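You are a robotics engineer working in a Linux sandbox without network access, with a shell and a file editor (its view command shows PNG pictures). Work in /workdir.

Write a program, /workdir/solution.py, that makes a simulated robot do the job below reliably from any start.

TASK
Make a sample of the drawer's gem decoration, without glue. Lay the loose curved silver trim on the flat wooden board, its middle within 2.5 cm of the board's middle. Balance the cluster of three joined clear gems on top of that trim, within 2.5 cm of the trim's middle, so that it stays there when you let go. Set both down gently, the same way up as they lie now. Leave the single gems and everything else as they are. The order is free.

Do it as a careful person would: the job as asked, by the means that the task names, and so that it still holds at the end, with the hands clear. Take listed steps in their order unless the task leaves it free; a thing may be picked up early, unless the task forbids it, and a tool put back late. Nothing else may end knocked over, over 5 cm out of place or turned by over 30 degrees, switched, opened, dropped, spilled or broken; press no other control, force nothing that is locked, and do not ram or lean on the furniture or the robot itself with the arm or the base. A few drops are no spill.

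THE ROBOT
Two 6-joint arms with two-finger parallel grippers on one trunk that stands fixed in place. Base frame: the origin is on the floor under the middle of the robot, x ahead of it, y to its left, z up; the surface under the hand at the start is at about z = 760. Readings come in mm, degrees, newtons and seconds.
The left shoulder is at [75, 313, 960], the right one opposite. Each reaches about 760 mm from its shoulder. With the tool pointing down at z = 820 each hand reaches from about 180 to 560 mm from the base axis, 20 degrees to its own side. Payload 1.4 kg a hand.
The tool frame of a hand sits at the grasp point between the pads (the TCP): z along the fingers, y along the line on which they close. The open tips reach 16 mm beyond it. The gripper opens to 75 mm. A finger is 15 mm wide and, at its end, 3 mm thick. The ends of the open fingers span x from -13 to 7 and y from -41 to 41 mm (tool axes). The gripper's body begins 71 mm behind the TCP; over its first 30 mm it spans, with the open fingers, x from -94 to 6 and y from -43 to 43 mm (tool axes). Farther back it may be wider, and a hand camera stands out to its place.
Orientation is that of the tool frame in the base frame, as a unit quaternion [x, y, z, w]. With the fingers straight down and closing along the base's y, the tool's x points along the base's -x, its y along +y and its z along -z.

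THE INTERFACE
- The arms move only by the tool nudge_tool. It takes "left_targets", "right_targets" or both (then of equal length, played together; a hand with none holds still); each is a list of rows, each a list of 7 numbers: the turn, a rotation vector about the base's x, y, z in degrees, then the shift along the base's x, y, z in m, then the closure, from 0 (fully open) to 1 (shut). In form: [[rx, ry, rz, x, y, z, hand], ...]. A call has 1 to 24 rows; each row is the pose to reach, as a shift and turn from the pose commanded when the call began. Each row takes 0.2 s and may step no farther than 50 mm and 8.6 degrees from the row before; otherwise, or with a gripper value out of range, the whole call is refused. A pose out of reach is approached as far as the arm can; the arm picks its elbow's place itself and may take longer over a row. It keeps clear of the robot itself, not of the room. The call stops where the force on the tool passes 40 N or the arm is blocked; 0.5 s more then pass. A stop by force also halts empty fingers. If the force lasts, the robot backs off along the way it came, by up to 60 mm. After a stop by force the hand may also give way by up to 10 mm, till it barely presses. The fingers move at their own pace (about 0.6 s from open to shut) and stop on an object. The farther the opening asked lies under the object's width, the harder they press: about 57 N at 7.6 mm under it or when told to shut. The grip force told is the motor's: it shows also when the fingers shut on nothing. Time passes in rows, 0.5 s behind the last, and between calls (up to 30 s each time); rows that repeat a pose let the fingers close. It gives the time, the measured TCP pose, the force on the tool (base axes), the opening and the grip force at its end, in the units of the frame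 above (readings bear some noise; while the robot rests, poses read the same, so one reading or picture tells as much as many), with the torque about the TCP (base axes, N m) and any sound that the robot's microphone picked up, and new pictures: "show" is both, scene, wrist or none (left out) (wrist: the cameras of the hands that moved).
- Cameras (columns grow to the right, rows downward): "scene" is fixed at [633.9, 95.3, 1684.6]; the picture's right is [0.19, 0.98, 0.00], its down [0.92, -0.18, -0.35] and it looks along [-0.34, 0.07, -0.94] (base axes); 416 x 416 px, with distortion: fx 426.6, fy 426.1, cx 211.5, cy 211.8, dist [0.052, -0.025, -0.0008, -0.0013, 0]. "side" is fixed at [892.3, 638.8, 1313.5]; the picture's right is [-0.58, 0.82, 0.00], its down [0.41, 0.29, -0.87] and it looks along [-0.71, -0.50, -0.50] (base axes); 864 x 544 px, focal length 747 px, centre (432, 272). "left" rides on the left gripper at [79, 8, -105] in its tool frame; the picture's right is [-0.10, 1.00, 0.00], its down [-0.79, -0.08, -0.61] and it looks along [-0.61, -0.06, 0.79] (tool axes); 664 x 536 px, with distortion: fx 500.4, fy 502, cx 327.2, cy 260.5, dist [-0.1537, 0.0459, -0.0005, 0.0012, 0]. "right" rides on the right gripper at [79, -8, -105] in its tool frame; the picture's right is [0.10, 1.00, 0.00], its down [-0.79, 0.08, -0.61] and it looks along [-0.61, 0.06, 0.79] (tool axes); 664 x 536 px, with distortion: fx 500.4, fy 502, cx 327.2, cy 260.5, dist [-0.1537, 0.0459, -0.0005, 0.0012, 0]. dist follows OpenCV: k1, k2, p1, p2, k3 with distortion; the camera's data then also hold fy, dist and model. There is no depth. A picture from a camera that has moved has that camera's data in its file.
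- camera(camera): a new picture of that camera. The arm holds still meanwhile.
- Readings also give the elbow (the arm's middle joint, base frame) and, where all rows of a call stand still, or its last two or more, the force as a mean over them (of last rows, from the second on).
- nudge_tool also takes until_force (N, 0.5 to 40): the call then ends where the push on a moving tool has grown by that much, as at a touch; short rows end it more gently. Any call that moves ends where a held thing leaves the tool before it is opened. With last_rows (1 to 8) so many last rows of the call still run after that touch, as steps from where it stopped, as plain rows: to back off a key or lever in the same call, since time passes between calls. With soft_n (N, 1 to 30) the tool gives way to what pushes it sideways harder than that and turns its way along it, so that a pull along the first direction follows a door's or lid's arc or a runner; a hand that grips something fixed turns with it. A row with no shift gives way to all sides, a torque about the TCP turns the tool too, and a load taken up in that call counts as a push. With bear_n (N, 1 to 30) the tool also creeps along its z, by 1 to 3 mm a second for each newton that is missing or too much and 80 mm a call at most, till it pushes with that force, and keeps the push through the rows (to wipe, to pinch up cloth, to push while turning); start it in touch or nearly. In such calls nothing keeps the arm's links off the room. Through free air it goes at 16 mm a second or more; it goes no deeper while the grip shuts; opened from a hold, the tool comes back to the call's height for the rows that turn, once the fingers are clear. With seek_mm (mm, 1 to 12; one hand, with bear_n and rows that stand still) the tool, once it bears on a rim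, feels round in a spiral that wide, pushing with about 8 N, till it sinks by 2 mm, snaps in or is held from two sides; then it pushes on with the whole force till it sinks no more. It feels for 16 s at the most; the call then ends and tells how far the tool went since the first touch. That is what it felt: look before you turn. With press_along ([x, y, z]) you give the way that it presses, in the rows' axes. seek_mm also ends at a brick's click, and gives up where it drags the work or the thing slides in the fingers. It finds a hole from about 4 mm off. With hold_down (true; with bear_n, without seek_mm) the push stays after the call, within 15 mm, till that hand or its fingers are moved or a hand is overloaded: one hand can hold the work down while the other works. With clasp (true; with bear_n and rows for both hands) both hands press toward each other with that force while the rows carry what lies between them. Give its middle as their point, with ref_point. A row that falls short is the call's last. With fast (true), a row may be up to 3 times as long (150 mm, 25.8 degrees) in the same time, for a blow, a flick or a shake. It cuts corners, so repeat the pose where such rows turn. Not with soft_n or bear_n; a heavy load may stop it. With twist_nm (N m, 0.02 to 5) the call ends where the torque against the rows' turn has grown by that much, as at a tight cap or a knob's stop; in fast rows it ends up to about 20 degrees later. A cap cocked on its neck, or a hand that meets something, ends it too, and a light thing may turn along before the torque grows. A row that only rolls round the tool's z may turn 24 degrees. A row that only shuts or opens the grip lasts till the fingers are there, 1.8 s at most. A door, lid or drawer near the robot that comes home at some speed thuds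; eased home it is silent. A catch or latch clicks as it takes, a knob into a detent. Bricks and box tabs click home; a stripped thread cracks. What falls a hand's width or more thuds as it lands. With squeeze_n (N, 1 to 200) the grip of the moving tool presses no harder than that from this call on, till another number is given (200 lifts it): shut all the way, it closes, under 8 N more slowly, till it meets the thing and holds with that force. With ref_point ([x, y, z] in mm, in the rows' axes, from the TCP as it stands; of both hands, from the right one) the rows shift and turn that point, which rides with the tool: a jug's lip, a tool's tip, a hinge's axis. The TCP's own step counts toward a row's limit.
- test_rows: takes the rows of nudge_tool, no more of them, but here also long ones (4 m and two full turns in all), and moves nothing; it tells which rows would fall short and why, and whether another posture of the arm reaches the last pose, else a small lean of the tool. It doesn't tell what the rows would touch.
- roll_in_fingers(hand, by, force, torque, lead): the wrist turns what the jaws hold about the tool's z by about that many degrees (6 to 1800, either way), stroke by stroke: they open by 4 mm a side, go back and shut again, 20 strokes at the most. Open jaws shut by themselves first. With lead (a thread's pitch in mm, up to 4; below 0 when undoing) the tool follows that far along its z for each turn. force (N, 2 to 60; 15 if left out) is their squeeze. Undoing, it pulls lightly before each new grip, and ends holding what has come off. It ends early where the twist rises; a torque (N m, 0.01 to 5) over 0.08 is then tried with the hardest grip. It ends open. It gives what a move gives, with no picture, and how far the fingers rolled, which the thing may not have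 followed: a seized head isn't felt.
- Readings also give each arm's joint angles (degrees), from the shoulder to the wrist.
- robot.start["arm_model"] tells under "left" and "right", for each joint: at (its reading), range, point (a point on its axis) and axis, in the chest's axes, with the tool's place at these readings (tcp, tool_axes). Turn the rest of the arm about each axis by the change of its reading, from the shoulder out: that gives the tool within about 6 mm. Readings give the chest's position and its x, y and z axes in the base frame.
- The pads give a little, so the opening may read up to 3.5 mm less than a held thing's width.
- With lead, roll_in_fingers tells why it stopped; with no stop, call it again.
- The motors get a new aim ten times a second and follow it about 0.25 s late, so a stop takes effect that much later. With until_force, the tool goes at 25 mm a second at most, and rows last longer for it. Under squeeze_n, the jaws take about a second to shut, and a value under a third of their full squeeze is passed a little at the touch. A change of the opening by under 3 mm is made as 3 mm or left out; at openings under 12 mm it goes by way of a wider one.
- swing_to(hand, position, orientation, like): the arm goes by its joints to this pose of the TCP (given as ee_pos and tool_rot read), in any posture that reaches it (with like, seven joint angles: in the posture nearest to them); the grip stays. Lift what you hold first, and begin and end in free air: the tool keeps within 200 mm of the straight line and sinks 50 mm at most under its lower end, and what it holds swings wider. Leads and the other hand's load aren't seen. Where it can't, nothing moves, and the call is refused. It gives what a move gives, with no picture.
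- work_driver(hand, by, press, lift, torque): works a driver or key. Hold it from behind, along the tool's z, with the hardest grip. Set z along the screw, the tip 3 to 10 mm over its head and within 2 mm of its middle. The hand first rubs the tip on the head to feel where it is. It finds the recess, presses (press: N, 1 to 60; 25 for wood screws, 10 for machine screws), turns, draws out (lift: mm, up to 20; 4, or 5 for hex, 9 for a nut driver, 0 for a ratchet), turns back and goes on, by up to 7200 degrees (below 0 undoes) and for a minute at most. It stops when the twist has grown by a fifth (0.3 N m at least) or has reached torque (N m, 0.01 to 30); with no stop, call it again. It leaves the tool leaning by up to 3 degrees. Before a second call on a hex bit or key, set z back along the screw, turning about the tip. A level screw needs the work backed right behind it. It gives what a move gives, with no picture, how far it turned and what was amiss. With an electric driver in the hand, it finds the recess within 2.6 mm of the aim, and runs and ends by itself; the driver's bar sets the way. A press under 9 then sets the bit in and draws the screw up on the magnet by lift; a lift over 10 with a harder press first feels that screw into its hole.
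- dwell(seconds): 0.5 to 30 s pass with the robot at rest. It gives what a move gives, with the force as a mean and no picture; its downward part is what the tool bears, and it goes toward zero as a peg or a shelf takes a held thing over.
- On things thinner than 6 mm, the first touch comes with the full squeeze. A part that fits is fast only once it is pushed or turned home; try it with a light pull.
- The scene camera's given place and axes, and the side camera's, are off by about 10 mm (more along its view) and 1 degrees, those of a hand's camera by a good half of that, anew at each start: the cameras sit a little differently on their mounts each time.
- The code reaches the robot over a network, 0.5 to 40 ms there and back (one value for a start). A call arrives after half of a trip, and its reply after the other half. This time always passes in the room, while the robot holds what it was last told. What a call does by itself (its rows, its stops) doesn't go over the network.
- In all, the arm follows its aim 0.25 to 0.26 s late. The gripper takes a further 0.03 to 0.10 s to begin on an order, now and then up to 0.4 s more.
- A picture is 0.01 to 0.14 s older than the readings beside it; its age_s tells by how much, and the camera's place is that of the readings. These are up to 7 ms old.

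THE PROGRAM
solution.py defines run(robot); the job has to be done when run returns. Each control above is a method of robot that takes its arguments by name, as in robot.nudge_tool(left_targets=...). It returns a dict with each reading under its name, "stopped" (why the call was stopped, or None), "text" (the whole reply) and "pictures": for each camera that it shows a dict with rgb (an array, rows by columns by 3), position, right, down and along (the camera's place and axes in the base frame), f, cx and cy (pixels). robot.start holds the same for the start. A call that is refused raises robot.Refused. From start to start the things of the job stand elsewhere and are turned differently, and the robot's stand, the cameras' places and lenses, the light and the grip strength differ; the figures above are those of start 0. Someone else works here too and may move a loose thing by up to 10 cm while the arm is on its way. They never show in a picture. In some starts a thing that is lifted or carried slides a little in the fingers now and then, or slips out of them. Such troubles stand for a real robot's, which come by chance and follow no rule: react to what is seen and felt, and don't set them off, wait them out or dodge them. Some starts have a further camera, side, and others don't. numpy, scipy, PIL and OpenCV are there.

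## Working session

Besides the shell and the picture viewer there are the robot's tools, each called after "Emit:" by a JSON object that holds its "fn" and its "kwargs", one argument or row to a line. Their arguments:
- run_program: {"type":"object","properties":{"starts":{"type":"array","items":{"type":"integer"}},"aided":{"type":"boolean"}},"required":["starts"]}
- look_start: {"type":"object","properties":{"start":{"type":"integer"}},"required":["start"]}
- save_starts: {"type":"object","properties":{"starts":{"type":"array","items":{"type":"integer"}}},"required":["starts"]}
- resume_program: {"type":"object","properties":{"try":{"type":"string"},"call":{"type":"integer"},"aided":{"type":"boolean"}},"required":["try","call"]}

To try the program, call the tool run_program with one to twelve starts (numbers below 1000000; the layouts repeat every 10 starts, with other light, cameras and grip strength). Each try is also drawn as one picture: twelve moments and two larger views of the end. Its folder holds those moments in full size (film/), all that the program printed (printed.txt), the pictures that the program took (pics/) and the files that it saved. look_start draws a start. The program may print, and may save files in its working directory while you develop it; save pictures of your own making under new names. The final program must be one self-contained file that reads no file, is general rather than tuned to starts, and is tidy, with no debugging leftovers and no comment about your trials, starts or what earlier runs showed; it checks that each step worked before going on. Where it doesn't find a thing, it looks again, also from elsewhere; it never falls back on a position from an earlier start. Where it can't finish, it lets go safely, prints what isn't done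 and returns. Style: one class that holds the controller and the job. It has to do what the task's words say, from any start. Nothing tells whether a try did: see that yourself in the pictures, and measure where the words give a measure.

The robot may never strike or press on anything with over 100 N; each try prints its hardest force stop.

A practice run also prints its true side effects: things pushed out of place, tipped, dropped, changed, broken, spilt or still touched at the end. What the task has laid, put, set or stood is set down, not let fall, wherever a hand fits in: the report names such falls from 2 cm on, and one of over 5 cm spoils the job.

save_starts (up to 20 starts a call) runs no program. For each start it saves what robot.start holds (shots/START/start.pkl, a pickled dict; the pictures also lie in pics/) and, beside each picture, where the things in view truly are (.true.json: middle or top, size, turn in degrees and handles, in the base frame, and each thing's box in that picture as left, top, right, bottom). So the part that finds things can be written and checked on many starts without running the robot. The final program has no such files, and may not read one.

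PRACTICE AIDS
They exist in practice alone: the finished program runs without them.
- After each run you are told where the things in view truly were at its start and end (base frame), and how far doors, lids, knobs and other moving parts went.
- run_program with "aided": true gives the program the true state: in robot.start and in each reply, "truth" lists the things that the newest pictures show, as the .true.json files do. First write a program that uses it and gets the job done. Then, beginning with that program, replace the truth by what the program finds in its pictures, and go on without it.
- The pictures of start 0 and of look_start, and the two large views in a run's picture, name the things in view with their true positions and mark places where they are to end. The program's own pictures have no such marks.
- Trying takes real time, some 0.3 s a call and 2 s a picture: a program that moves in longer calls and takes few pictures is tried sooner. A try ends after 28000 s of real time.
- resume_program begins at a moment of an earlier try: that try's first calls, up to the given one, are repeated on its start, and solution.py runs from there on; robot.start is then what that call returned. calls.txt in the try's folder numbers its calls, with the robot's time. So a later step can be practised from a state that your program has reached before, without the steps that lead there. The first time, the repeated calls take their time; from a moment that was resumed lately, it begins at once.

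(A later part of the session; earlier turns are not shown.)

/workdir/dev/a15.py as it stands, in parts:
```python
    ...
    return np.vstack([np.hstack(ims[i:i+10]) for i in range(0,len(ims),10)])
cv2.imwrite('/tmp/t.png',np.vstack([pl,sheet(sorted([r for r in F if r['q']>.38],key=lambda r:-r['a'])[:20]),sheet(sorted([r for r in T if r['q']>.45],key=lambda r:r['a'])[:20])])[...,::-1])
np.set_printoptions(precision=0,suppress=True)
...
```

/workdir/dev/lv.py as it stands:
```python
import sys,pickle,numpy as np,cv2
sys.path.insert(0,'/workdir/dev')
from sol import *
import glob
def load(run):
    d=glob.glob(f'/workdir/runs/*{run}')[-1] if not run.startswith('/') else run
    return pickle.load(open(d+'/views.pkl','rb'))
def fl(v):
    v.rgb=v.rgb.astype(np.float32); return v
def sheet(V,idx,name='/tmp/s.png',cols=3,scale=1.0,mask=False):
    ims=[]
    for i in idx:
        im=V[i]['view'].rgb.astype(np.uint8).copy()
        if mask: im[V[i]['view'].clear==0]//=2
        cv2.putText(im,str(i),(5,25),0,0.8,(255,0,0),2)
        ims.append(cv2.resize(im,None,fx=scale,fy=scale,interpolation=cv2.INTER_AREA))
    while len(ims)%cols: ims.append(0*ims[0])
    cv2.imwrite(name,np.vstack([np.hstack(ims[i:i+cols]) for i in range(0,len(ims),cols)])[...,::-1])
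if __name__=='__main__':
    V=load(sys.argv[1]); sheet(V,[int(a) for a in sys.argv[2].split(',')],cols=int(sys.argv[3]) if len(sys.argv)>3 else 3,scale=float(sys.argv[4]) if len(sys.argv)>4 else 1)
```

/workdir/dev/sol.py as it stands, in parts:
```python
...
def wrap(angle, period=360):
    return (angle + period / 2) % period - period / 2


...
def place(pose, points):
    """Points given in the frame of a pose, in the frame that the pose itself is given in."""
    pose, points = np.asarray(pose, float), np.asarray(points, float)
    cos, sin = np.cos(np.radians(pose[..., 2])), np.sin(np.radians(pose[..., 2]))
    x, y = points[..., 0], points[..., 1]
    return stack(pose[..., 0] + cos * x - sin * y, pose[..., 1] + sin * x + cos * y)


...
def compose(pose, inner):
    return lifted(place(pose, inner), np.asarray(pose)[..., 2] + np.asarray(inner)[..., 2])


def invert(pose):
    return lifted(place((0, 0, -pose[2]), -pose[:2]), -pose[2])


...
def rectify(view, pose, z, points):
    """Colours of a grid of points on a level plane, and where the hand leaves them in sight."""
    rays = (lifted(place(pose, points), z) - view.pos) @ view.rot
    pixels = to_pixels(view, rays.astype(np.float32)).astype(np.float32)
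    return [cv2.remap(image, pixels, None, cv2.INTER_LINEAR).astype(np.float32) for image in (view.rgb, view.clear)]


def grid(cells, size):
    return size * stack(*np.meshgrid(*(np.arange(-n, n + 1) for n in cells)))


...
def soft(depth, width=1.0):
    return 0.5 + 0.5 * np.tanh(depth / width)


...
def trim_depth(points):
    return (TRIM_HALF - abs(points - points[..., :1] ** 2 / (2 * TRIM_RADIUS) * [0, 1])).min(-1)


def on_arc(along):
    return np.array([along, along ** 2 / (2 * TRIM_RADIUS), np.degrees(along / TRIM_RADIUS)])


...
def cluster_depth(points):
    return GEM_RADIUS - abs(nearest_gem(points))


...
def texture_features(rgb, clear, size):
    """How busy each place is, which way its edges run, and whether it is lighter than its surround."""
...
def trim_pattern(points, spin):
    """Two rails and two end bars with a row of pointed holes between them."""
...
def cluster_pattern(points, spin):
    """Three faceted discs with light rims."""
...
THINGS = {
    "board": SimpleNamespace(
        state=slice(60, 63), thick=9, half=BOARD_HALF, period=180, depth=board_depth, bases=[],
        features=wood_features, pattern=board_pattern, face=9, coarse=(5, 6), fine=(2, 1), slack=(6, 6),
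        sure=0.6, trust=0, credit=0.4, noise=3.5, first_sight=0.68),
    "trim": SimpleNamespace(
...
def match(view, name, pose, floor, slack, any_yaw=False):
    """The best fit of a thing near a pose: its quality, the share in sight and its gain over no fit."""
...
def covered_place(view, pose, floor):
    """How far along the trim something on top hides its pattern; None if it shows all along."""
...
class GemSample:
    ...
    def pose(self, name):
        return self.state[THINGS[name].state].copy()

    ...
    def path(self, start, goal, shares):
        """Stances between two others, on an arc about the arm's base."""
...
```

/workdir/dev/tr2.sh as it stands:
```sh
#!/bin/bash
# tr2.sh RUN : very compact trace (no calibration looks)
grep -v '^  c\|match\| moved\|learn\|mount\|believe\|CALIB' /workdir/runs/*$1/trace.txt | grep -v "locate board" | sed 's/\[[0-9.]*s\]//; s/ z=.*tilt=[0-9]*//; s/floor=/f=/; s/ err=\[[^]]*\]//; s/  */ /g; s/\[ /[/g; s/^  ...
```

```bash
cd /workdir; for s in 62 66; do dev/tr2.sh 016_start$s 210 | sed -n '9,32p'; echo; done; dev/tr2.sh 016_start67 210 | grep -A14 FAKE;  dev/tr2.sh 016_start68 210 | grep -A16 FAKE
```

```text
PICKED True w=26.5 
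L10 | inhand grasp=[-18. 1.1 -7.1] [415.6, 154. , -3. ]), 794.0, 12)
 touched off=[0.7 0.3 1.9 0.4 0.3 -0.1] 
PUT 
L11 | trim True pose=[420.3 163.6 1. ] f=769.0 REL=[-0.1 -0.2 0.6] 
PLAN cluster left grasp=[3. -1.8 240. ] lean=0.0 spot=None 
L12 | on trim False  | cluster True pose=[451.4 3.2 -24. ] f=760.0 REL=[-2.1 1.1 -1.3] 
L13 | on trim False  | cluster True pose=[452.1 4.2 -24. ] f=760.0 REL=[-1.2 0.2 -1.4] 
 touched off=[-1.2 1.2 -0.6 -360.1 0.4 -0.4] 
PICKED True w=35.7 
 !! FAKE drop_cluster_board
 !! put RuntimeError('faked slip')
L14 | trim True pose=[420.2 163.7 0.9] f=769.0 REL=[-0.1 -0.2 0.6]  | on trim False  | cluster True pose=[430.8 121.9 -282.9] f=769.0 REL=[1.8 0.1 -4.2] 
PLAN cluster left grasp=[0. 3.5 180. ] lean=0.0 spot=None 
L15 | on trim False  | cluster True pose=[430.8 121.7 -283.9] f=769.0 REL=[1.9 0.2 -5.3] 
L16 | on trim False  | cluster True pose=[431.2 122. -282.3] f=769.0 REL=[1.6 0.2 -3.7] 
 touched off=[1.8 -1.6 -0.6 0.2 0.3 0.5] 
PICKED True w=33.3 
L17 | inhand grasp=[-5.4 2.3 188. ] [417.7, 128.9, 185. ]), 811.0, 1)
 !! send RuntimeError('stopped in row 11 (left hand): the held thing left the tool; the commanded pose is now the measured one')
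 !! move RuntimeError('stopped in row 11 (left hand): the held thing left the tool; the commanded pose is now the measured one')
 !! put RuntimeError('stopped in row 11 (left hand): the held thing left the tool; the commanded pose is now the measured one')
L18 | trim True pose=[422.2 163.4 1. ] f=769.0 REL=[-2.4 -0.1 -0.2]  | on trim True  | cluster True pose=[418.9 164.7 -234.7] f=793.0 REL=[1.3 1.1 -5.9]  |cpu 66.366253936


 touched off=[-0.1 1. 0.5 -0.3 0.1 0.2] 
PUT 
L10 | trim True pose=[391.2 119.3 101.6] f=769.0 REL=[0.4 -1. -0.3] 
PLAN cluster right grasp=[-3. -1.7 300. ] lean=0.0 spot=None 
L11 | on trim False  | cluster True pose=[424.6 -102.5 4.3] f=760.0 REL=[-2.4 -0.3 -1.5] 
L12 | on trim False  | cluster False pose=[424.6 -102.5 4.3] f=760.0 REL=[52. -29. -4.5] 
 !! pick RuntimeError('the cluster is not where it was seen')
L13 | trim False pose=[391.2 119.3 101.6] f=769.0 REL=[0.4 -1. -0.3]  | on trim False  | cluster True pose=[365.2 -82.9 9. ] f=760.0 REL=[-3.7 -0.5 0.2] 
PLAN cluster right grasp=[-3. -1.7 300. ] lean=0.0 spot=None 
L14 | on trim False  | cluster True pose=[366.3 -81. 9. ] f=760.0 REL=[-2. 1. 0.2] 
L15 | on trim False  | cluster True pose=[366.3 -80.4 8.9] f=760.0 REL=[-1.9 1.5 0.1] 
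 touched off=[-1.1 -0.7 -1.2 -360.2 0.1 -0.3] 
PICKED True w=35.5 
 !! FAKE drop_cluster_board
 !! put RuntimeError('faked slip')
L16 | trim True pose=[391.2 117.4 100. ] f=769.0 REL=[-1.4 -0.8 -1.7]  | on trim False  | cluster False pose=[390.6 46. -359.6] f=769.0 REL=[5. 57.4 -9.3] 
L17 | trim True pose=[390.9 117.9 100.4] f=769.0 REL=[-0.8 -0.5 -1.4]  | on trim False  | cluster False pose=[390.6 46. -359.6] f=769.0 REL=[4.7 57.5 -9.4] 
L18 | trim True pose=[390.8 118.2 100.6] f=769.0 REL=[-0.7 -0.6 -1.2]  | on trim False  | cluster False pose=[390.6 46. -359.6] f=769.0 REL=[4.9 57.4 -9.4] 
L19 | trim True pose=[390.9 118.2 100.6] f=769.0 REL=[-0.6 -0.7 -1.2]  | on trim False  | cluster False pose=[390.6 46. -359.6] f=769.0 REL=[4.9 57.5 -9.4] 
L20 | on trim False  | cluster False pose=[390.6 46. -359.6] f=None 
L21 | on trim False  | cluster False pose=[390.6 46. -359.6] f=None 
L22 | on trim False  | cluster False pose=[390.6 46. -359.6] f=None 
L23 | on trim False  | cluster False pose=[390.6 46. -359.6] f=None 
L24 | on trim False  | cluster False pose=[390.6 46. -359.6] f=None 

 !! FAKE drop_cluster_board
 !! put RuntimeError('faked slip')
L13 | trim True pose=[277.3 101.9 -94.9] f=769.0 REL=[0.5 -1. 0.9]  | on trim True  | cluster True pose=[284.3 61.3 -79.4] f=793.0 REL=[-6.3 4.3 10.4] 
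PLAN cluster left grasp=[0. 3.5 0. ] lean=0.0 spot=None 
L14 | on trim False  | cluster False pose=[284.3 61.3 -79.4] f=793.0 REL=[-6.3 4.3 10.4] 
 !! pick RuntimeError('the cluster is not where it was seen')
L15 | trim True pose=[277.4 102.2 -95.2] f=769.0 REL=[0.3 -1. 0.5]  | on trim True  | cluster True pose=[278.3 68. -87.4] f=793.0 REL=[2.2 1.5 2.3] 
PLAN cluster left grasp=[0. 3.5 0. ] lean=0.0 spot=None 
L16 | on trim False  | cluster False pose=[278.3 68. -87.4] f=793.0 REL=[2.2 1.5 2.3] 
 !! pick RuntimeError('the cluster is not where it was seen')
L17 | trim True pose=[277.5 102.3 -95.2] f=769.0 REL=[0.3 -1. 0.5]  | on trim True  | cluster True pose=[277.9 68. -91.4] f=793.0 REL=[2.6 1.8 -1.7] 
PLAN cluster left grasp=[0. 3.5 0. ] lean=0.0 spot=None 
L18 | on trim False  | cluster False pose=[277.9 68. -91.4] f=793.0 REL=[2.6 1.8 -1.7] 
 !! pick RuntimeError('the cluster is not where it was seen')
L19 | trim True pose=[277.5 102.3 -95.1] f=769.0 REL=[0.3 -1. 0.5]  | on trim True  | cluster True pose=[278.2 68.5 -93.4] f=793.0 REL=[2.7 1.3 -3.7] 
 !! FAKE cluster_off
L14 | inhand grasp=[0.6 3. 178. ] [365.1, 35.5, 280. ]), 805.0, 1)
L15 | inhand grasp=[0.6 3. 178. ] [362.6, 101.6, 237. ]), 816.0, 0) | trim True pose=[363.5 136.5 72.2] f=769.0 REL=[0.4 -0.3 -0.2] 
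 touched off=[0.6 0.4 -0. -360.2 -0.1 0.3] 
PUT 
L16 | trim True pose=[363.2 136.7 72.2] f=769.0 REL=[0.4 0. -0.2]  | on trim True  | cluster True pose=[348.9 105. -237. ] f=793.0 REL=[3. -0.8 7.6] 
PLAN cluster left grasp=[0. 3.5 180. ] lean=0.0 spot=None 
L22 | trim True pose=[370.4 132. 72. ] f=769.0 REL=[0. -0.2 -0.2] 
PLAN cluster left grasp=[0. 3.5 180. ] lean=0.0 spot=None 
L23 | on trim True  | cluster True pose=[355.6 102.1 -245. ] f=793.0 REL=[2.1 -1.7 -0.2] 
L24 | on trim False  | cluster False pose=[355.6 102.1 -245. ] f=793.0 REL=[2.1 -1.7 -0.2] 
 !! pick RuntimeError('the cluster is not where it was seen')
L25 | trim True pose=[370.3 132. 72. ] f=769.0 REL=[-0.1 -0.2 -0.2]  | on trim True  | cluster True pose=[354.5 99.1 -241. ] f=793.0 REL=[5.3 -0.9 3.8] 
PLAN cluster left grasp=[0. 3.5 180. ] lean=0.0 spot=None 
L26 | on trim True  | cluster True pose=[354.3 94.4 -233. ] f=793.0 REL=[9.2 1.6 11.8] 
L27 | on trim False  | cluster False pose=[354.3 94.4 -233. ] f=793.0 REL=[9.2 1.6 11.8] 
 !! pick RuntimeError('the cluster is not where it was seen')
```

```bash
cd /workdir && python - <<'EOF'
import sys; sys.path.insert(0,'dev')
from lv import *
A=load('016_start62'); B=load('016_start66'); C=load('016_start67'); D=load('016_start68')
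V=[A[15],A[16],A[17],A[18],B[16],B[19],C[14],D[23],D[24]]
sheet(V,range(9),cols=3,scale=0.75)
EOF
awk '/^LOOK 16/{p=1} /^LOOK 18/{p=0} p' runs/016_start62/trace.txt | grep -v "match\|learn" | cut -c1-170
```

```text
LOOK 16 
   on trim False 
 locate cluster True pose=[ 431.2  122.  -282.3] floor=769.0 err=[10.3  1.2 -3.3] z=772.0 tilt=0 REL=[ 1.6  0.2 -3.7] [1.2s]
  c86 t=239.5 l rows=3 d=[  2.1   0.1 -17.3] st=[ 427.2  123.   778.  -103.    -0.2   -0.5] w=55.7 g=0.0 F=[-1.6, 0.5, 1.4] q3=90.4 
 moved goal=[ 427.8  122.7  778.  -102.3    0.     0. ] off=[-0.6  0.3  0.  -0.7 -0.2 -0.5] 
  c87 t=240.9 l rows=3 d=[ 0.5 -0.3 -2.6] st=[ 428.1  121.   774.3 -102.1    0.3    0.2] w=55.7 g=0.1 F=[1.7, -1.0, 1.7] q3=91.0 
  c88 t=241.8 l rows=1 d=[ 0.   0.  -2.5] st=[ 428.   121.   772.9 -102.1    0.4    0.3] w=55.7 g=0.0 F=[0.6, -0.4, 0.3] q3=91.3 
  c89 t=242.8 l rows=1 d=[ 0.   0.  -2.5] st=[ 429.1  121.   772.5 -102.1    0.3    0.5] w=55.7 g=0.1 F=[-1.2, -0.3, 1.8] q3=91.3 
  c90 t=243.7 l rows=1 d=[ 0.   0.  -2.5] st=[ 429.4  120.8  770.7 -102.1    0.4    0.6] w=55.7 g=0.1 F=[0.3, 0.0, 2.6] q3=91.3 
  c91 t=244.7 l rows=1 d=[ 0.   0.  -2.5] st=[ 429.5  120.9  770.5 -102.1    0.4    0.6] w=55.7 g=0.0 F=[0.1, -1.0, 3.4] q3=91.3 
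  c92 t=245.6 l rows=1 d=[ 0.   0.  -2.5] st=[ 429.5  120.9  770.4 -102.1    0.4    0.6] w=55.7 g=0.0 F=[-0.9, -0.2, 5.5] q3=91.3 
  c93 t=246.5 l rows=1 d=[ 0.   0.  -2.5] st=[ 429.5  120.9  770.3 -102.1    0.4    0.6] w=55.7 g=0.1 F=[-0.8, 0.3, 6.6] q3=91.3 
  c94 t=247.5 l rows=1 d=[0.  0.  3.5] st=[ 429.6  121.1  770.4 -102.1    0.3    0.5] w=55.7 g=0.2 F=[-1.2, -0.9, 4.1] q3=91.3 
 touched goal=[ 427.8  122.7  771.  -102.3    0.     0. ] off=[ 1.8 -1.6 -0.6  0.2  0.3  0.5] 
  c95 t=250.8 l rows=1 d=[0. 0. 0.] st=[ 427.1  122.2  770.3 -101.9    0.2   -0. ] w=33.3 g=16.2 F=[1.9, -0.9, 4.5] q3=91.4 
PICKED True w=33.3 [3.2s]
  c96 t=252.2 l rows=3 d=[ 0.1  0.1 14. ] st=[ 426.9  122.5  773.  -101.9    0.1   -0.4] w=33.3 g=16.7 F=[-3.8, 2.5, 0.4] q3=90.6 
  c97 t=254.2 l rows=3 d=[ 0.   0.1 11.3] st=[ 426.2  124.9  780.1 -101.6   -0.1   -0.8] w=33.3 g=16.3 F=[-1.4, 0.6, -0.8] q3=90.0 
  c98 t=255.6 l rows=3 d=[0.  0.  4.2] st=[ 425.   125.4  782.  -101.8   -0.2   -1.1] w=33.3 g=16.6 F=[1.2, -1.3, -2.8] q3=89.9 
  c99 t=257.0 l rows=3 d=[0.  0.  2.2] st=[ 425.4  124.5  785.7 -101.8    0.    -0.8] w=33.3 g=16.0 F=[-3.9, 1.9, -0.9] q3=89.8 
 moved goal=[ 425.   125.4  784.3 -101.8   -0.2   -1.1] off=[ 0.4 -0.9  1.4  0.   0.2  0.3] 
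  c100 t=259.2 l rows=4 d=[-0.3  0.9 23.6] st=[ 424.1  126.1  809.1 -101.8   -0.2   -1.5] w=33.3 g=16.6 F=[-3.9, 2.4, -1.0] q3=87.8 
 moved goal=[ 425.   125.4  809.3 -101.8   -0.2   -1.1] off=[-0.8  0.7 -0.2  0.  -0.  -0.4] 
  c101 t=260.6 l rows=1 d=[0. 0. 0.] st=[ 424.3  125.5  809.4 -101.8   -0.3   -1.2] w=33.3 g=16.3 F=[-3.8, 2.0, -0.5] q3=87.8 
LOOK 17 
 inhand grasp=[ -5.4   2.3 188. ] truth=(array([417.7, 128.9, 185. ]), 811.0, 1) stance=[ 424.3  125.5  809.4 -101.8   -0.3   -1.2] 
  !! send RuntimeError('stopped in row 11 (left hand): the held thing left the tool; the commanded pose is now the measured one')
  !! move RuntimeError('stopped in row 11 (left hand): the held thing left the tool; the commanded pose is now the measured one')
  !! put RuntimeError('stopped in row 11 (left hand): the held thing left the tool; the commanded pose is now the measured one')
   believe cluster 
  c102 t=267.3 l rows=1 d=[0. 0. 0.] st=[426.3 139.4 817.5 -54.9   0.6   0.4] w=75.0 g=0.0 F=[-0.4, -0.8, -0.4] q3=81.9 
  c103 t=268.7 l rows=3 d=[ 0.1  0.1 12.5] st=[422.4 141.2 821.7 -54.8  -0.4  -0.3] w=75.0 g=0.1 F=[0.7, -0.7, -2.0] q3=81.2 
  c104 t=270.1 l rows=3 d=[0.  0.  8.3] st=[423.1 140.4 829.7 -54.8  -0.3  -0.1] w=75.0 g=0.1 F=[1.2, -0.3, -1.6] q3=80.2 
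  c105 t=273.2 l rows=10 d=[-26.   22.   60.2] st=[397.7 163.  896.  -23.6  -9.    0.6] w=75.0 g=0.0 F=[-1.9, 0.6, -0.7] q3=67.0 
 moved goal=[394.8 163.3 888.5 -22.8 -10.    0. ] off=[ 2.9 -0.4  7.5 -0.8  1.   0.6] 
  c106 t=274.5 l rows=1 d=[0. 0. 0.] st=[397.7 163.  896.  -23.6  -9.    0.6] w=75.0 g=0.1 F=[-2.6, 0.9, -1.9] q3=67.0 
```

View /tmp/s.png

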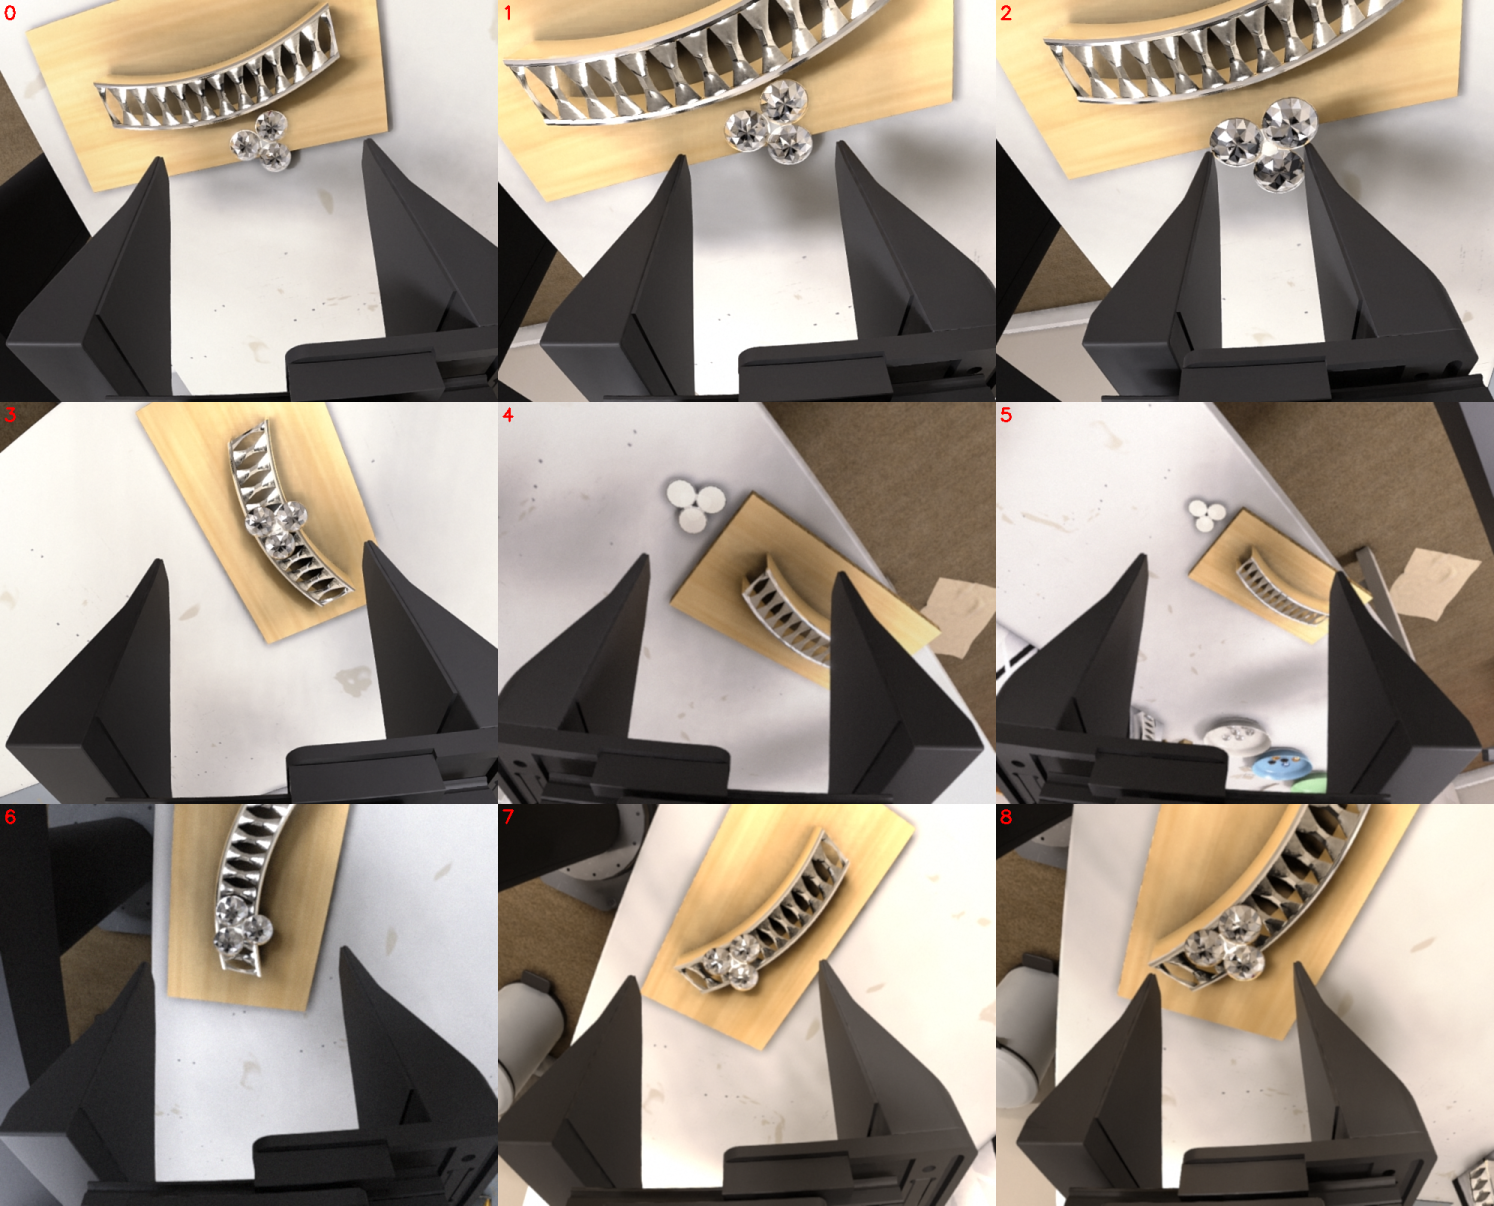

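```bash
cd /workdir && for f in runs/01[0-6]_*/trace.txt; do awk -v f=${f:5:11} '/^PLAN/{n=$2} /touched/{t=$0; sub(/.*off=/,"",t)} /PICKED True/{w=$3; p=1} /inhand/{if(p&&n=="cluster"){g=$0; sub(/.*grasp=/,"",g); sub(/ truth.*/,"",g); print f,w,g,t; p=0}}' $f; done | sed 's/  */ /g' | sort -k2,2 | awk '{print $1,$2,$3,$4,$5,$6}' | head -14; echo; for f in runs/01[0-6]_*/trace.txt; do awk '/^PLAN/{n=$2} /PICKED True/{print n,$3}' $f; done | sort | uniq -c | awk '{printf "%s %s x%s; ",$2,$3,$1}'
cat > dev/a16.py <<'EOF'
import sys; sys.path.insert(0,'dev')
from lv import *
cv2.setNumThreads(1)
np.set_printoptions(precision=1,suppress=True)
import re
out=[]
for d in sorted(glob.glob('/workdir/runs/01[3-6]_*')):
    V=load(d); k=0
    for i in range(len(V)):
        e=V[i]; t=e['truth']['cluster']; tt=e['truth']['trim']
        if e['held'] or not t or not tt or t[1]<790 or e['floors'].get('trim')!=769: continue
        v=fl(e['view']); s=e['state']
        tr=match(v,'trim',s[63:66],769,(5.5,7))
        if tr.share<.4 or tr.quality<.4: continue
        k+=1
        if k>5: break
        rel=compose(invert(tt[0]),t[0]); v.rgb=v.rgb.astype(np.uint8)
        out.append(dict(tag=d[-11:]+f':{i}',view=v,trim=tr.pose,share=tr.share,rel=rel))
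pickle.dump(out,open('/tmp/ontrim.pkl','wb')); print(len(out))
EOF
python dev/a16.py
```

```text
016_start62 w=33.3 [ -5.4 2.3 188.
010_start39 w=35.5 [-0.5 3. 0. ]
011_start42 w=35.5 [ 4.9 1.4 248.
011_start47 w=35.5 [ 2.6 3.9 -2.
013_start33 w=35.5 [-0.7 3.5 4. ]
013_start42 w=35.5 [ 3.6 -0.6 242.
013_start43 w=35.5 [-4.4 2.9 8. ]
013_start47 w=35.5 [2. 3.5 0. ]
016_start65 w=35.5 [ 2.6 -1. 426.
010_start32 w=35.6 [ 2. -3.8 240.
010_start35 w=35.6 [ 4. -1.2 240.
010_start37 w=35.6 [0. 3.5 0. ]
011_start35 w=35.6 [ 3. -2.2 240.
011_start40 w=35.6 [ 3.1 -1.1 242.

cluster w=33.3 x1; cluster w=33.7 x1; cluster w=34.0 x1; cluster w=35.5 x13; cluster w=35.6 x35; cluster w=35.7 x24; cluster w=35.8 x2; cluster w=35.9 x1; cluster w=38.0 x1; trim w=26.1 x1; trim w=26.2 x3; trim w=26.3 x1; trim w=26.4 x2; trim w=26.5 x1; trim w=26.7 x2; trim w=26.8 x2; trim w=27.0 x1; trim w=27.1 x1; trim w=27.2 x8; trim w=27.3 x13; trim w=27.4 x21; trim w=27.5 x1; trim w=27.6 x3; trim w=27.8 x1; 57
```

```bash
cd /workdir && for f in runs/01[0-6]_*/trace.txt; do awk -v f=${f:5:11} '/^PLAN/{n=$2; g=$0; sub(/.*grasp=/,"",g); sub(/ lean.*/,"",g)} /locate cluster True/{r=$0; sub(/.*REL=/,"",r); sub(/\] .*/,"]",r); fl=$0; sub(/.*floor=/,"",fl); sub(/ .*/,"",fl)} /touched/{t=$0; sub(/.*off=/,"",t)} /PICKED True/{w=substr($3,3)+0; if(n=="cluster"&&(w<35.4||w>36)) print f,w,fl,g,"REL",r,"off",t}' $f; done | sed 's/  */ /g'
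echo; for f in runs/01[3-6]_*/trace.txt; do awk '/^PLAN/{n=$2; g=$0; sub(/.*grasp=\[/,"",g); sub(/\] lean.*/,"",g)} /PICKED True/{p=1;w=substr($3,3)} /inhand/{if(p&&n=="cluster"){h=$0; sub(/.*grasp=\[/,"",h); sub(/\] truth.*/,"",h); print g,h,w; p=0}}' $f; done > /tmp/g.txt
python - <<'EOF'
import sys; sys.path.insert(0,'/workdir/dev')
from sol import *
G=np.loadtxt('/tmp/g.txt'); out=[]
for r in G:
    # cluster in the hand's frame: planned and seen
    a,b=invert(r[:3]),invert(r[3:6]); out.append([*(b-a)[:2],wrap(b[2]-a[2],120),r[6]])
out=np.array(out); np.set_printoptions(precision=1,suppress=True,linewidth=200); print(len(out),out.mean(0),out.std(0)); print(np.sort(out[:,0]))
EOF
```

```text
010_start35 33.7 760.0 [0. 3.5 0. ] REL locate cluster True pose=[ 370.8 -140.3 -41.3] off [-2.6 -1.2 -0. 0. -0.6 -0.5] 
010_start35 34 760.0 [0. 3.5 0. ] REL locate cluster True pose=[ 370.2 -138.4 -46.8] off [ 0.7 0.5 -0.4 0.2 0. 0. ] 
016_start62 33.3 769.0 [ 0. 3.5 180. ] REL [ 1.6 0.2 -3.7] off [ 1.8 -1.6 -0.6 0.2 0.3 0.5] 
016_start69 38 793.0 [ -3. -1.7 120. ] REL [ -0.6 3.4 -14.4] off [ -0.1 -0.4 -1.7 -360. -0.1 0.2] 

38 [ 0.4 -0.  -1.2 35.6] [1.6 0.4 2.8 0.5]
[-5.  -2.5 -2.  -1.5 -1.  -0.7 -0.4 -0.3 -0.2  0.   0.   0.   0.   0.   0.   0.1  0.4  0.5  0.5  0.5  0.5  0.5  0.5  0.5  0.5  0.8  0.8  1.   1.2  1.2  1.2  1.5  1.5  1.8  2.5  3.   4.   4. ]
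```

```bash
cd /workdir && cat > dev/a17.py <<'EOF'
import sys; sys.path.insert(0,'dev')
from lv import *
np.set_printoptions(precision=1,suppress=True)
def covered2(view, pose, floor):
    size, window = 0.6, 36
    points = grid((108, 50), size)
    rgb, clear = rectify(view, pose, floor + THINGS["trim"].face, points)
    if clear.sum()<100: return None
    seen, expected = np.array(texture_features(rgb, clear, size)[1:3]) * clear, np.array(trim_pattern(points, 1)[1:3])
    columns = (seen * expected).sum((0, 1)) / (expected ** 2).sum((0, 1)), points[0, :, 0], (trim_depth(points) * (1 - clear) > 0).any(0)
    shown, along, blocked = (np.convolve(values, np.ones(window) / window, "valid") for values in columns)
    beside = np.minimum(np.maximum.accumulate(shown), np.maximum.accumulate(shown[::-1])[::-1])
    hidden = (beside - shown > 0.3) & (shown < 0.4 * beside) & (blocked == 0)
    return along[hidden].mean() if hidden.any() else None
if __name__=='__main__':
  for r in pickle.load(open('/tmp/ontrim.pkl','rb')):
    v=fl(r['view']); a=covered_place(v,r['trim'],769); b=covered2(v,r['trim'],769)
    s=f"{r['tag']:15s} sh={r['share']:.2f} true={r['rel'][:2]} old={a and round(a,1)} new={b and round(b,1)}"
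    if b is not None:
        xy=place(r['trim'],on_arc(b)); t=compose(r['trim'],r['rel'])
        fits=[match(v,'cluster',np.r_[xy,y],793,(8,8)) for y in range(0,120,17)]
        fits.sort(key=lambda f:-f.gain); f=fits[0]; e=f.pose-t; e[2]=wrap(e[2],120)
        alt=[g for g in fits if abs(wrap(g.pose[2]-f.pose[2],120))>20][0]
        s+=f" err={e} q={f.quality:.2f} alt={alt.quality:.2f}"+(' <<<' if np.hypot(*e[:2])>4 or abs(e[2])>8 else '')
    print(s); v.rgb=None
EOF
python dev/a17.py
```

```text
013_start26:17  sh=1.00 true=[-3.1 -0.5] old=-2.1 new=-2.1 err=[-3.   0.7  3.2] q=0.32 alt=0.31
013_start33:25  sh=1.00 true=[2.3 0.5] old=3.0 new=3.0 err=[ -5.   -0.9 -13.8] q=0.24 alt=0.22 <<<
013_start36:15  sh=0.99 true=[-2.2  2.4] old=-3.9 new=-3.9 err=[-2.2 -0.4  4.3] q=0.31 alt=0.27
013_start41:25  sh=1.00 true=[0.8 4.7] old=0.9 new=0.9 err=[-1.8  1.3 -0.7] q=0.26 alt=0.23
013_start42:16  sh=1.00 true=[0.3 0.7] old=2.1 new=2.1 err=[-4.1 -1.8 -1.5] q=0.31 alt=0.28 <<<
013_start43:29  sh=1.00 true=[ 3.  -3.5] old=6.0 new=6.0 err=[ -2.3  -0.8 -27.3] q=0.27 alt=0.24 <<<
013_start45:25  sh=1.00 true=[-2.   0.8] old=0.9 new=0.9 err=[-1.3 -1.7  2.1] q=0.29 alt=0.26
013_start46:18  sh=1.00 true=[-1.9  0.2] old=-1.2 new=-1.2 err=[-1.  -0.7 25.1] q=0.28 alt=0.27 <<<
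013_start46:19  sh=1.00 true=[-1.9  0.2] old=None new=None
013_start46:20  sh=1.00 true=[-1.9  0.2] old=0.6 new=0.6 err=[-0.8  0.6 28.2] q=0.30 alt=0.29 <<<
013_start47:15  sh=1.00 true=[2.9 1.8] old=3.9 new=3.9 err=[-1.2  0.1  0.5] q=0.33 alt=0.27
013_start48:27  sh=1.00 true=[-14.1  -6.3] old=-11.7 new=-11.7 err=[-4.1  2.8 -1. ] q=0.28 alt=0.25 <<<
013_start48:28  sh=1.00 true=[-14.1  -6.3] old=-14.7 new=-14.7 err=[-2.7  4.2  1.5] q=0.33 alt=0.26 <<<
013_start48:29  sh=1.00 true=[-14.1  -6.3] old=-9.6 new=-9.6 err=[ -0.6   4.8 -21.5] q=0.31 alt=0.28 <<<
013_start48:31  sh=1.00 true=[-14.1  -6.3] old=-12.6 new=-12.6 err=[-4.   2.7  4.4] q=0.30 alt=0.25 <<<
013_start48:32  sh=1.00 true=[-14.1  -6.3] old=-10.8 new=-10.8 err=[-3.1  3.   5.4] q=0.26 alt=0.21 <<<
013_start49:20  sh=1.00 true=[-0.2 -0.3] old=0.6 new=0.6 err=[ -3.   -0.6 -16.6] q=0.24 alt=0.23 <<<
013_start50:15  sh=1.00 true=[-1.   0.6] old=0.3 new=0.3 err=[-3.   0.3 -3.7] q=0.26 alt=0.24
014_start48:16  sh=1.00 true=[ 1.4 -0.2] old=3.9 new=3.9 err=[-2.4 -1.9  4.9] q=0.28 alt=0.24
014_start51:39  sh=1.00 true=[ 0.8 -1. ] old=1.5 new=1.5 err=[-2.6  1.7 -2.7] q=0.29 alt=0.26
014_start52:16  sh=1.00 true=[0.6 3.5] old=1.5 new=1.5 err=[-5.7 -6.  -3.3] q=0.27 alt=0.24 <<<
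014_start53:30  sh=0.98 true=[ 1.  -3.7] old=0.6 new=0.6 err=[ -6.1 -10.9 -47.1] q=0.30 alt=0.27 <<<
014_start53:31  sh=1.00 true=[ 1.  -3.7] old=-0.0 new=-0.0 err=[ -5.  -11.4 -45.1] q=0.32 alt=0.30 <<<
014_start54:26  sh=1.00 true=[-0.1  0.8] old=2.1 new=2.1 err=[  5.8  -4.8 -58.7] q=0.22 alt=0.22 <<<
014_start55:24  sh=1.00 true=[0.9 1.6] old=4.2 new=4.2 err=[-1.3 -1.   1.7] q=0.27 alt=0.25
014_start56:15  sh=1.00 true=[-1.1 -0.9] old=0.3 new=0.3 err=[-3.3 -0.6  3. ] q=0.31 alt=0.25
014_start57:15  sh=1.00 true=[3.9 2.9] old=4.5 new=4.5 err=[-1.2  1.2 -5.2] q=0.30 alt=0.26
014_start58:20  sh=1.00 true=[-2.   0.7] old=-0.0 new=-0.0 err=[4.5 8.4 0.7] q=0.26 alt=0.22 <<<
014_start59:21  sh=1.00 true=[0.4 1.1] old=0.9 new=0.9 err=[-1.3 -0.8  0.3] q=0.26 alt=0.25
014_start60:15  sh=1.00 true=[-0.3  1.8] old=0.0 new=0.0 err=[-2.3 -0.4 -3.4] q=0.26 alt=0.24
014_start61:44  sh=1.00 true=[ 1.  -1.2] old=1.5 new=1.5 err=[-2.5  1.2 -2.6] q=0.27 alt=0.26
015_start48:19  sh=1.00 true=[-0.8  0.3] old=0.9 new=0.9 err=[-0.2 -1.6 26.4] q=0.28 alt=0.23 <<<
015_start55:28  sh=1.00 true=[-0.5  3.2] old=4.2 new=4.2 err=[-2.1 -0.4 -1.1] q=0.26 alt=0.22
015_start56:24  sh=1.00 true=[-1.6 -0. ] old=-0.3 new=-0.3 err=[ 0.7  1.3 26.2] q=0.27 alt=0.27 <<<
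015_start57:21  sh=1.00 true=[-0.  -1.5] old=-0.9 new=-0.9 err=[-1.2 -0.6 -2.9] q=0.28 alt=0.25
015_start59:28  sh=1.00 true=[-0.  -0.2] old=0.9 new=0.9 err=[-1.3 -1.5 -0.3] q=0.27 alt=0.26
015_start60:22  sh=1.00 true=[0.1 0.9] old=0.3 new=0.3 err=[-2.5 -0.6 -4.1] q=0.26 alt=0.23
016_start62:18  sh=1.00 true=[-3.9  1. ] old=-3.6 new=-3.6 err=[ 6.8 -6.4 -3. ] q=0.23 alt=0.22 <<<
016_start65:33  sh=1.00 true=[-0.6  0.6] old=-1.5 new=-1.5 err=[-2.3 -1.2 -2.6] q=0.33 alt=0.25
016_start67:13  sh=1.00 true=[33.8  6. ] old=42.0 new=42.0 err=[ 0.9 -9.9 44.9] q=0.32 alt=0.31 <<<
016_start67:14  sh=0.79 true=[33.8  6. ] old=None new=None
016_start67:15  sh=1.00 true=[33.8  6. ] old=34.5 new=34.5 err=[ 1.  -9.3 44.9] q=0.34 alt=0.28 <<<
016_start67:16  sh=0.86 true=[33.8  6. ] old=None new=34.8 err=[ 0.9 -8.6 49.2] q=0.37 alt=0.28 <<<
016_start67:17  sh=1.00 true=[33.8  6. ] old=34.5 new=34.5 err=[ 1.3 -9.9 45.2] q=0.32 alt=0.30 <<<
016_start68:16  sh=1.00 true=[-31.5   2.4] old=-30.0 new=-30.0 err=[-2.2 -2.4  6.8] q=0.27 alt=0.24
016_start68:17  sh=1.00 true=[-31.5   2.4] old=-33.6 new=-33.6 err=[-0.6  3.1 -0.2] q=0.35 alt=0.29
016_start68:18  sh=1.00 true=[-31.5   2.4] old=None new=None
016_start68:19  sh=1.00 true=[-31.5   2.4] old=-33.9 new=-33.9 err=[-6.6 -2.8 27.8] q=0.35 alt=0.34 <<<
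016_start68:20  sh=1.00 true=[-31.5   2.4] old=-31.2 new=-31.2 err=[-2.3  0.   5.8] q=0.36 alt=0.27
016_start69:29  sh=1.00 true=[30.   2.5] old=29.1 new=29.1 err=[ -1.8  -2.6 -10.6] q=0.29 alt=0.29 <<<
016_start69:30  sh=1.00 true=[30.   2.5] old=34.2 new=34.2 err=[-4.3 -0.8 -8.6] q=0.28 alt=0.25 <<<
016_start69:31  sh=0.99 true=[30.   2.5] old=30.0 new=30.0 err=[ -3.4  -0.7 -12.6] q=0.28 alt=0.26 <<<
016_start69:33  sh=1.00 true=[-2.2 -0.1] old=-1.5 new=-1.5 err=[ -2.2 -11.8 -50.8] q=0.25 alt=0.24 <<<
016_start70:15  sh=0.90 true=[29.4  2.6] old=27.9 new=27.9 err=[-1.7  0.8  0.7] q=0.27 alt=0.26
016_start70:16  sh=1.00 true=[29.4  2.6] old=33.3 new=33.3 err=[-2.2  0.4  0.7] q=0.32 alt=0.27
016_start70:17  sh=0.95 true=[29.4  2.6] old=30.6 new=30.6 err=[-1.9  1.4  0.7] q=0.33 alt=0.28
016_start70:19  sh=1.00 true=[-0.5 -2.2] old=0.0 new=0.0 err=[ -5.9  -8.5 -48.3] q=0.30 alt=0.25 <<<
```

```bash
cd /workdir && cat > dev/a18.py <<'EOF'
import sys; sys.path.insert(0,'dev')
from lv import *
cv2.setNumThreads(1)
size=0.7; P=grid((122,66),size)
def patch(v,pose,floor):
    rgb,clear=rectify(v,pose,floor+24.5,P); return rgb.astype(np.uint8),clear.astype(np.uint8)
pos=[dict(tag=r['tag'],rel=r['rel'],patch=patch(fl(r['view']),r['trim'],769)) for r in pickle.load(open('/tmp/ontrim.pkl','rb'))]
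neg=[]
for d in sorted(glob.glob('/workdir/runs/01[3-6]_*')):
    V=load(d); k=0
    for i in range(len(V)):
        e=V[i]; t=e['truth']['cluster']; tt=e['truth']['trim']
        if e['held'] or not t or not tt or t[1]>790 or 'trim' not in e['floors']: continue
        fz=e['floors']['trim']
        if fz==760 and i%5: continue
        v=fl(e['view']); tr=match(v,'trim',e['state'][63:66],fz,(5.5,7))
        if tr.share>.6 and tr.quality>.5:
            neg.append(dict(tag=d[-11:]+f':{i}',floor=fz,patch=patch(v,tr.pose,fz))); k+=1
        v.rgb=None
        if k>4: break
pickle.dump((pos,neg),open('/tmp/joint.pkl','wb')); print(len(pos),len(neg))
ims=[r['patch'][0] for r in pos[::3]][:20]
cv2.imwrite('/tmp/t.png',np.vstack([np.hstack(ims[i:i+5]) for i in range(0,15,5)])[...,::-1])
EOF
python dev/a18.py
```

```text
57 124
```

View /tmp/t.png

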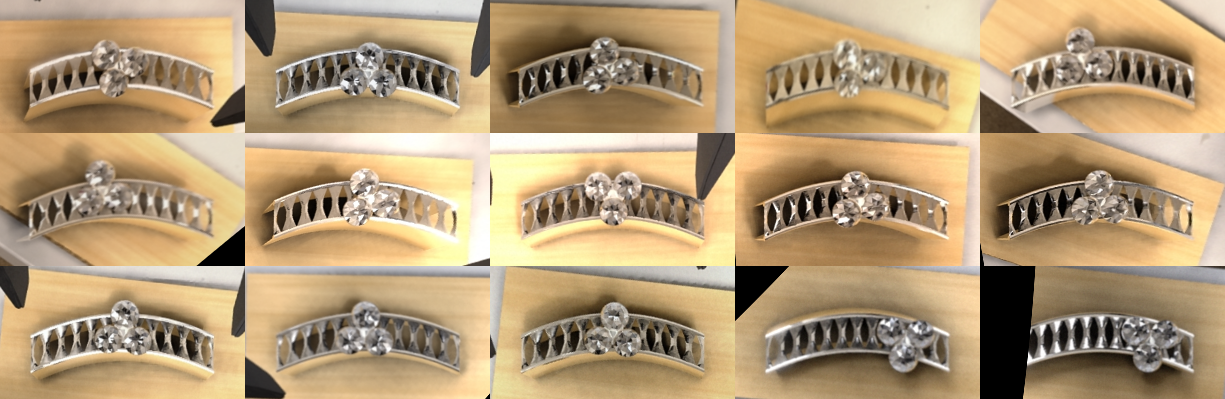

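```bash
cd /workdir && cat > dev/a19.py <<'EOF'
import sys,pickle,itertools; sys.path.insert(0,'dev')
from sol import *
np.set_printoptions(precision=2,suppress=True,linewidth=200)
size=0.7; P=grid((122,66),size)
pos,neg=pickle.load(open('/tmp/joint.pkl','rb'))
E=np.array(trim_pattern(P,1)[1:3]); depth=trim_depth(P); Q=grid((34,34),size)
YAWS=range(0,120,4)
TM=[]
for y in YAWS:
    p=place((0,0,-y),Q); L=cluster_pattern(p,np.exp(2j*np.radians(y))); m=soft(cluster_depth(p)).astype(np.float32)
    TM.append((m/m.sum(),np.dstack(L[1:3]).astype(np.float32)/(np.dstack(L[1:3])**2).sum(),(L[3]/(L[3]**2).sum()).astype(np.float32)))
C=P[34:-34,34:-34]; allowed=trim_depth(C)>1
def comps(r):
    rgb,clear=[a.astype(np.float32) for a in r['patch']]
    F=np.array(texture_features(rgb,clear,size))*clear
    agree=(F[1:3]*E).sum(0); norm=(E**2).sum(0)*clear; k=agree.sum()/norm.sum()
    on=(0.5*norm-agree/k)
    out=soft(-1.5-depth)*clear
    yel=(rgb[...,1]-rgb[...,2])/(rgb[...,1]+10); ring=(depth<-2)&(depth>-20)&(clear>0)
    base=max(np.median(yel[ring]),0.12)
    grey=out*np.clip(1-2*yel/base,-1,1)
    busy=out*(2*F[0]-1.4)
    res=[]
    f32=lambda a:np.ascontiguousarray(a,np.float32)
    for m,e,l in TM:
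        res.append([cv2.matchTemplate(f32(a),f32(t),cv2.TM_CCORR) for a,t in ((on,m),(grey,m),(busy,m),(np.dstack(F[1:3]),e),(F[3],l))])
    return np.array(res)[:,:,allowed].astype(np.float16)
pts=C[allowed]
for r in pos+neg: r['c']=comps(r)
def ev(w,show=False):
    w=np.float32(w); errs=[]; sp=[]
    for r in pos:
        s=np.tensordot(r['c'].astype(np.float32),w,([1],[0])); y,i=np.unravel_index(s.argmax(),s.shape)
        errs.append([*(pts[i]-r['rel'][:2]),wrap(YAWS[y]-r['rel'][2],120)]); sp.append(s.max())
    e=np.array(errs); bad=(np.hypot(*e[:,:2].T)>3.5)|(abs(e[:,2])>8)
    sn=np.array([np.tensordot(r['c'].astype(np.float32),w,([1],[0])).max() for r in neg]); ob=np.array([r['floor']>760 for r in neg])
    print(w,'bad',bad.sum(),'mean',e[~bad].mean(0),'sd',e[~bad].std(0),'pos',np.sort(sp)[:3],'neg board',np.sort(sn[ob])[-3:],'table',np.sort(sn[~ob])[-2:])
    if show: print([(pos[i]['tag'],e[i]) for i in np.nonzero(bad)[0]])
for w in ([1,0,0,0,0],[0,1,0,0,0],[0,0,1,0,0],[0,0,0,1,0],[0,0,0,0,1],[1,1,0,0,0],[1,0,1,0,0],[1,1,0,.3,0],[1,0,1,.3,0],[1,1,0,.3,.1],[1,0,1,.3,.1],[1,.5,.5,.3,.1],[2,1,0,.3,.1],[2,0,1,.5,.2],[1,1,0,1,.3],[1,0,1,1,.3]): ev(w)
pickle.dump((pos,neg,pts),open('/tmp/joint2.pkl','wb'))
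EOF
time python dev/a19.py
```

```text
[1. 0. 0. 0. 0.] bad 13 mean [ 0.31  0.51 -1.07] sd [0.63 1.61 3.14] pos [0.09 0.11 0.11] neg board [0.21 0.22 0.24] table [0.2 0.3]
[0. 1. 0. 0. 0.] bad 12 mean [-0.11  0.18  1.13] sd [0.66 0.56 2.62] pos [0.   0.   0.01] neg board [0.55 0.56 0.59] table [0.62 0.63]
[0. 0. 1. 0. 0.] bad 55 mean [0.57 1.38 0.  ] sd [0.61 1.71 3.  ] pos [0.05 0.07 0.07] neg board [0.26 0.27 0.29] table [0.27 0.28]
[0. 0. 0. 1. 0.] bad 3 mean [0.04 0.43 0.07] sd [0.64 0.75 1.96] pos [0.38 0.4  0.4 ] neg board [0.53 0.55 0.6 ] table [0.4  0.41]
[0. 0. 0. 0. 1.] bad 57 mean [nan nan nan] sd [nan nan nan] pos [0.68 0.69 0.7 ] neg board [1.02 1.03 1.17] table [1.  1.1]
[1. 1. 0. 0. 0.] bad 2 mean [0.3  0.38 0.02] sd [0.6  0.88 1.87] pos [0.12 0.12 0.12] neg board [0.62 0.62 0.68] table [0.63 0.66]
[1. 0. 1. 0. 0.] bad 13 mean [ 0.19  0.4  -1.2 ] sd [0.62 1.65 2.72] pos [0.18 0.18 0.18] neg board [0.16 0.17 0.2 ] table [0.32 0.36]
[1.  1.  0.  0.3 0. ] bad 0 mean [0.14 0.39 0.23] sd [0.52 0.61 1.87] pos [0.2  0.23 0.27] neg board [0.64 0.66 0.71] table [0.64 0.67]
[1.  0.  1.  0.3 0. ] bad 0 mean [ 0.15  0.43 -0.26] sd [0.57 0.92 2.05] pos [0.27 0.29 0.3 ] neg board [0.22 0.22 0.22] table [0.4  0.41]
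[1.  1.  0.  0.3 0.1] bad 0 mean [0.18 0.58 0.02] sd [0.62 0.95 2.23] pos [0.22 0.23 0.24] neg board [0.65 0.67 0.73] table [0.65 0.71]
[1.  0.  1.  0.3 0.1] bad 3 mean [ 0.24  0.51 -0.17] sd [0.66 1.18 2.42] pos [0.27 0.27 0.28] neg board [0.24 0.27 0.28] table [0.45 0.47]
[1.  0.5 0.5 0.3 0.1] bad 0 mean [ 0.14  0.57 -0.19] sd [0.6  1.08 2.28] pos [0.25 0.25 0.26] neg board [0.17 0.21 0.22] table [0.43 0.44]
[2.  1.  0.  0.3 0.1] bad 0 mean [ 0.19  0.57 -0.19] sd [0.57 1.01 2.22] pos [0.32 0.32 0.34] neg board [0.79 0.81 0.82] table [0.72 0.81]
[2.  0.  1.  0.5 0.2] bad 6 mean [ 0.26  0.51 -0.18] sd [0.63 1.19 2.76] pos [0.42 0.43 0.44] neg board [0.33 0.35 0.36] table [0.7  0.77]
[1.  1.  0.  1.  0.3] bad 1 mean [0.14 0.54 0.  ] sd [0.78 1.1  3.17] pos [0.47 0.48 0.51] neg board [0.78 0.8  0.84] table [0.83 0.84]
[1.  0.  1.  1.  0.3] bad 3 mean [ 0.13  0.65 -0.04] sd [0.8  1.23 3.26] pos [0.49 0.53 0.54] neg board [0.62 0.65 0.65] table [0.76 0.84]/workdir/dev/a19.py:37: RuntimeWarning: Mean of empty slice.
  print(w,'bad',bad.sum(),'mean',e[~bad].mean(0),'sd',e[~bad].std(0),'pos',np.sort(sp)[:3],'neg board',np.sort(sn[ob])[-3:],'table',np.sort(sn[~ob])[-2:])
numpy/_core/_methods.py:136: RuntimeWarning: invalid value encountered in divide
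  ret = um.true_divide(
numpy/_core/_methods.py:222: RuntimeWarning: Degrees of freedom <= 0 for slice
  ret = _var(a, axis=axis, dtype=dtype, out=out, ddof=ddof,
numpy/_core/_methods.py:180: RuntimeWarning: invalid value encountered in divide
  arrmean = um.true_divide(arrmean, div, out=arrmean,
numpy/_core/_methods.py:211: RuntimeWarning: invalid value encountered in divide
  ret = um.true_divide(

real	3m0.557s
user	3m29.142s
sys	0m4.231s
```

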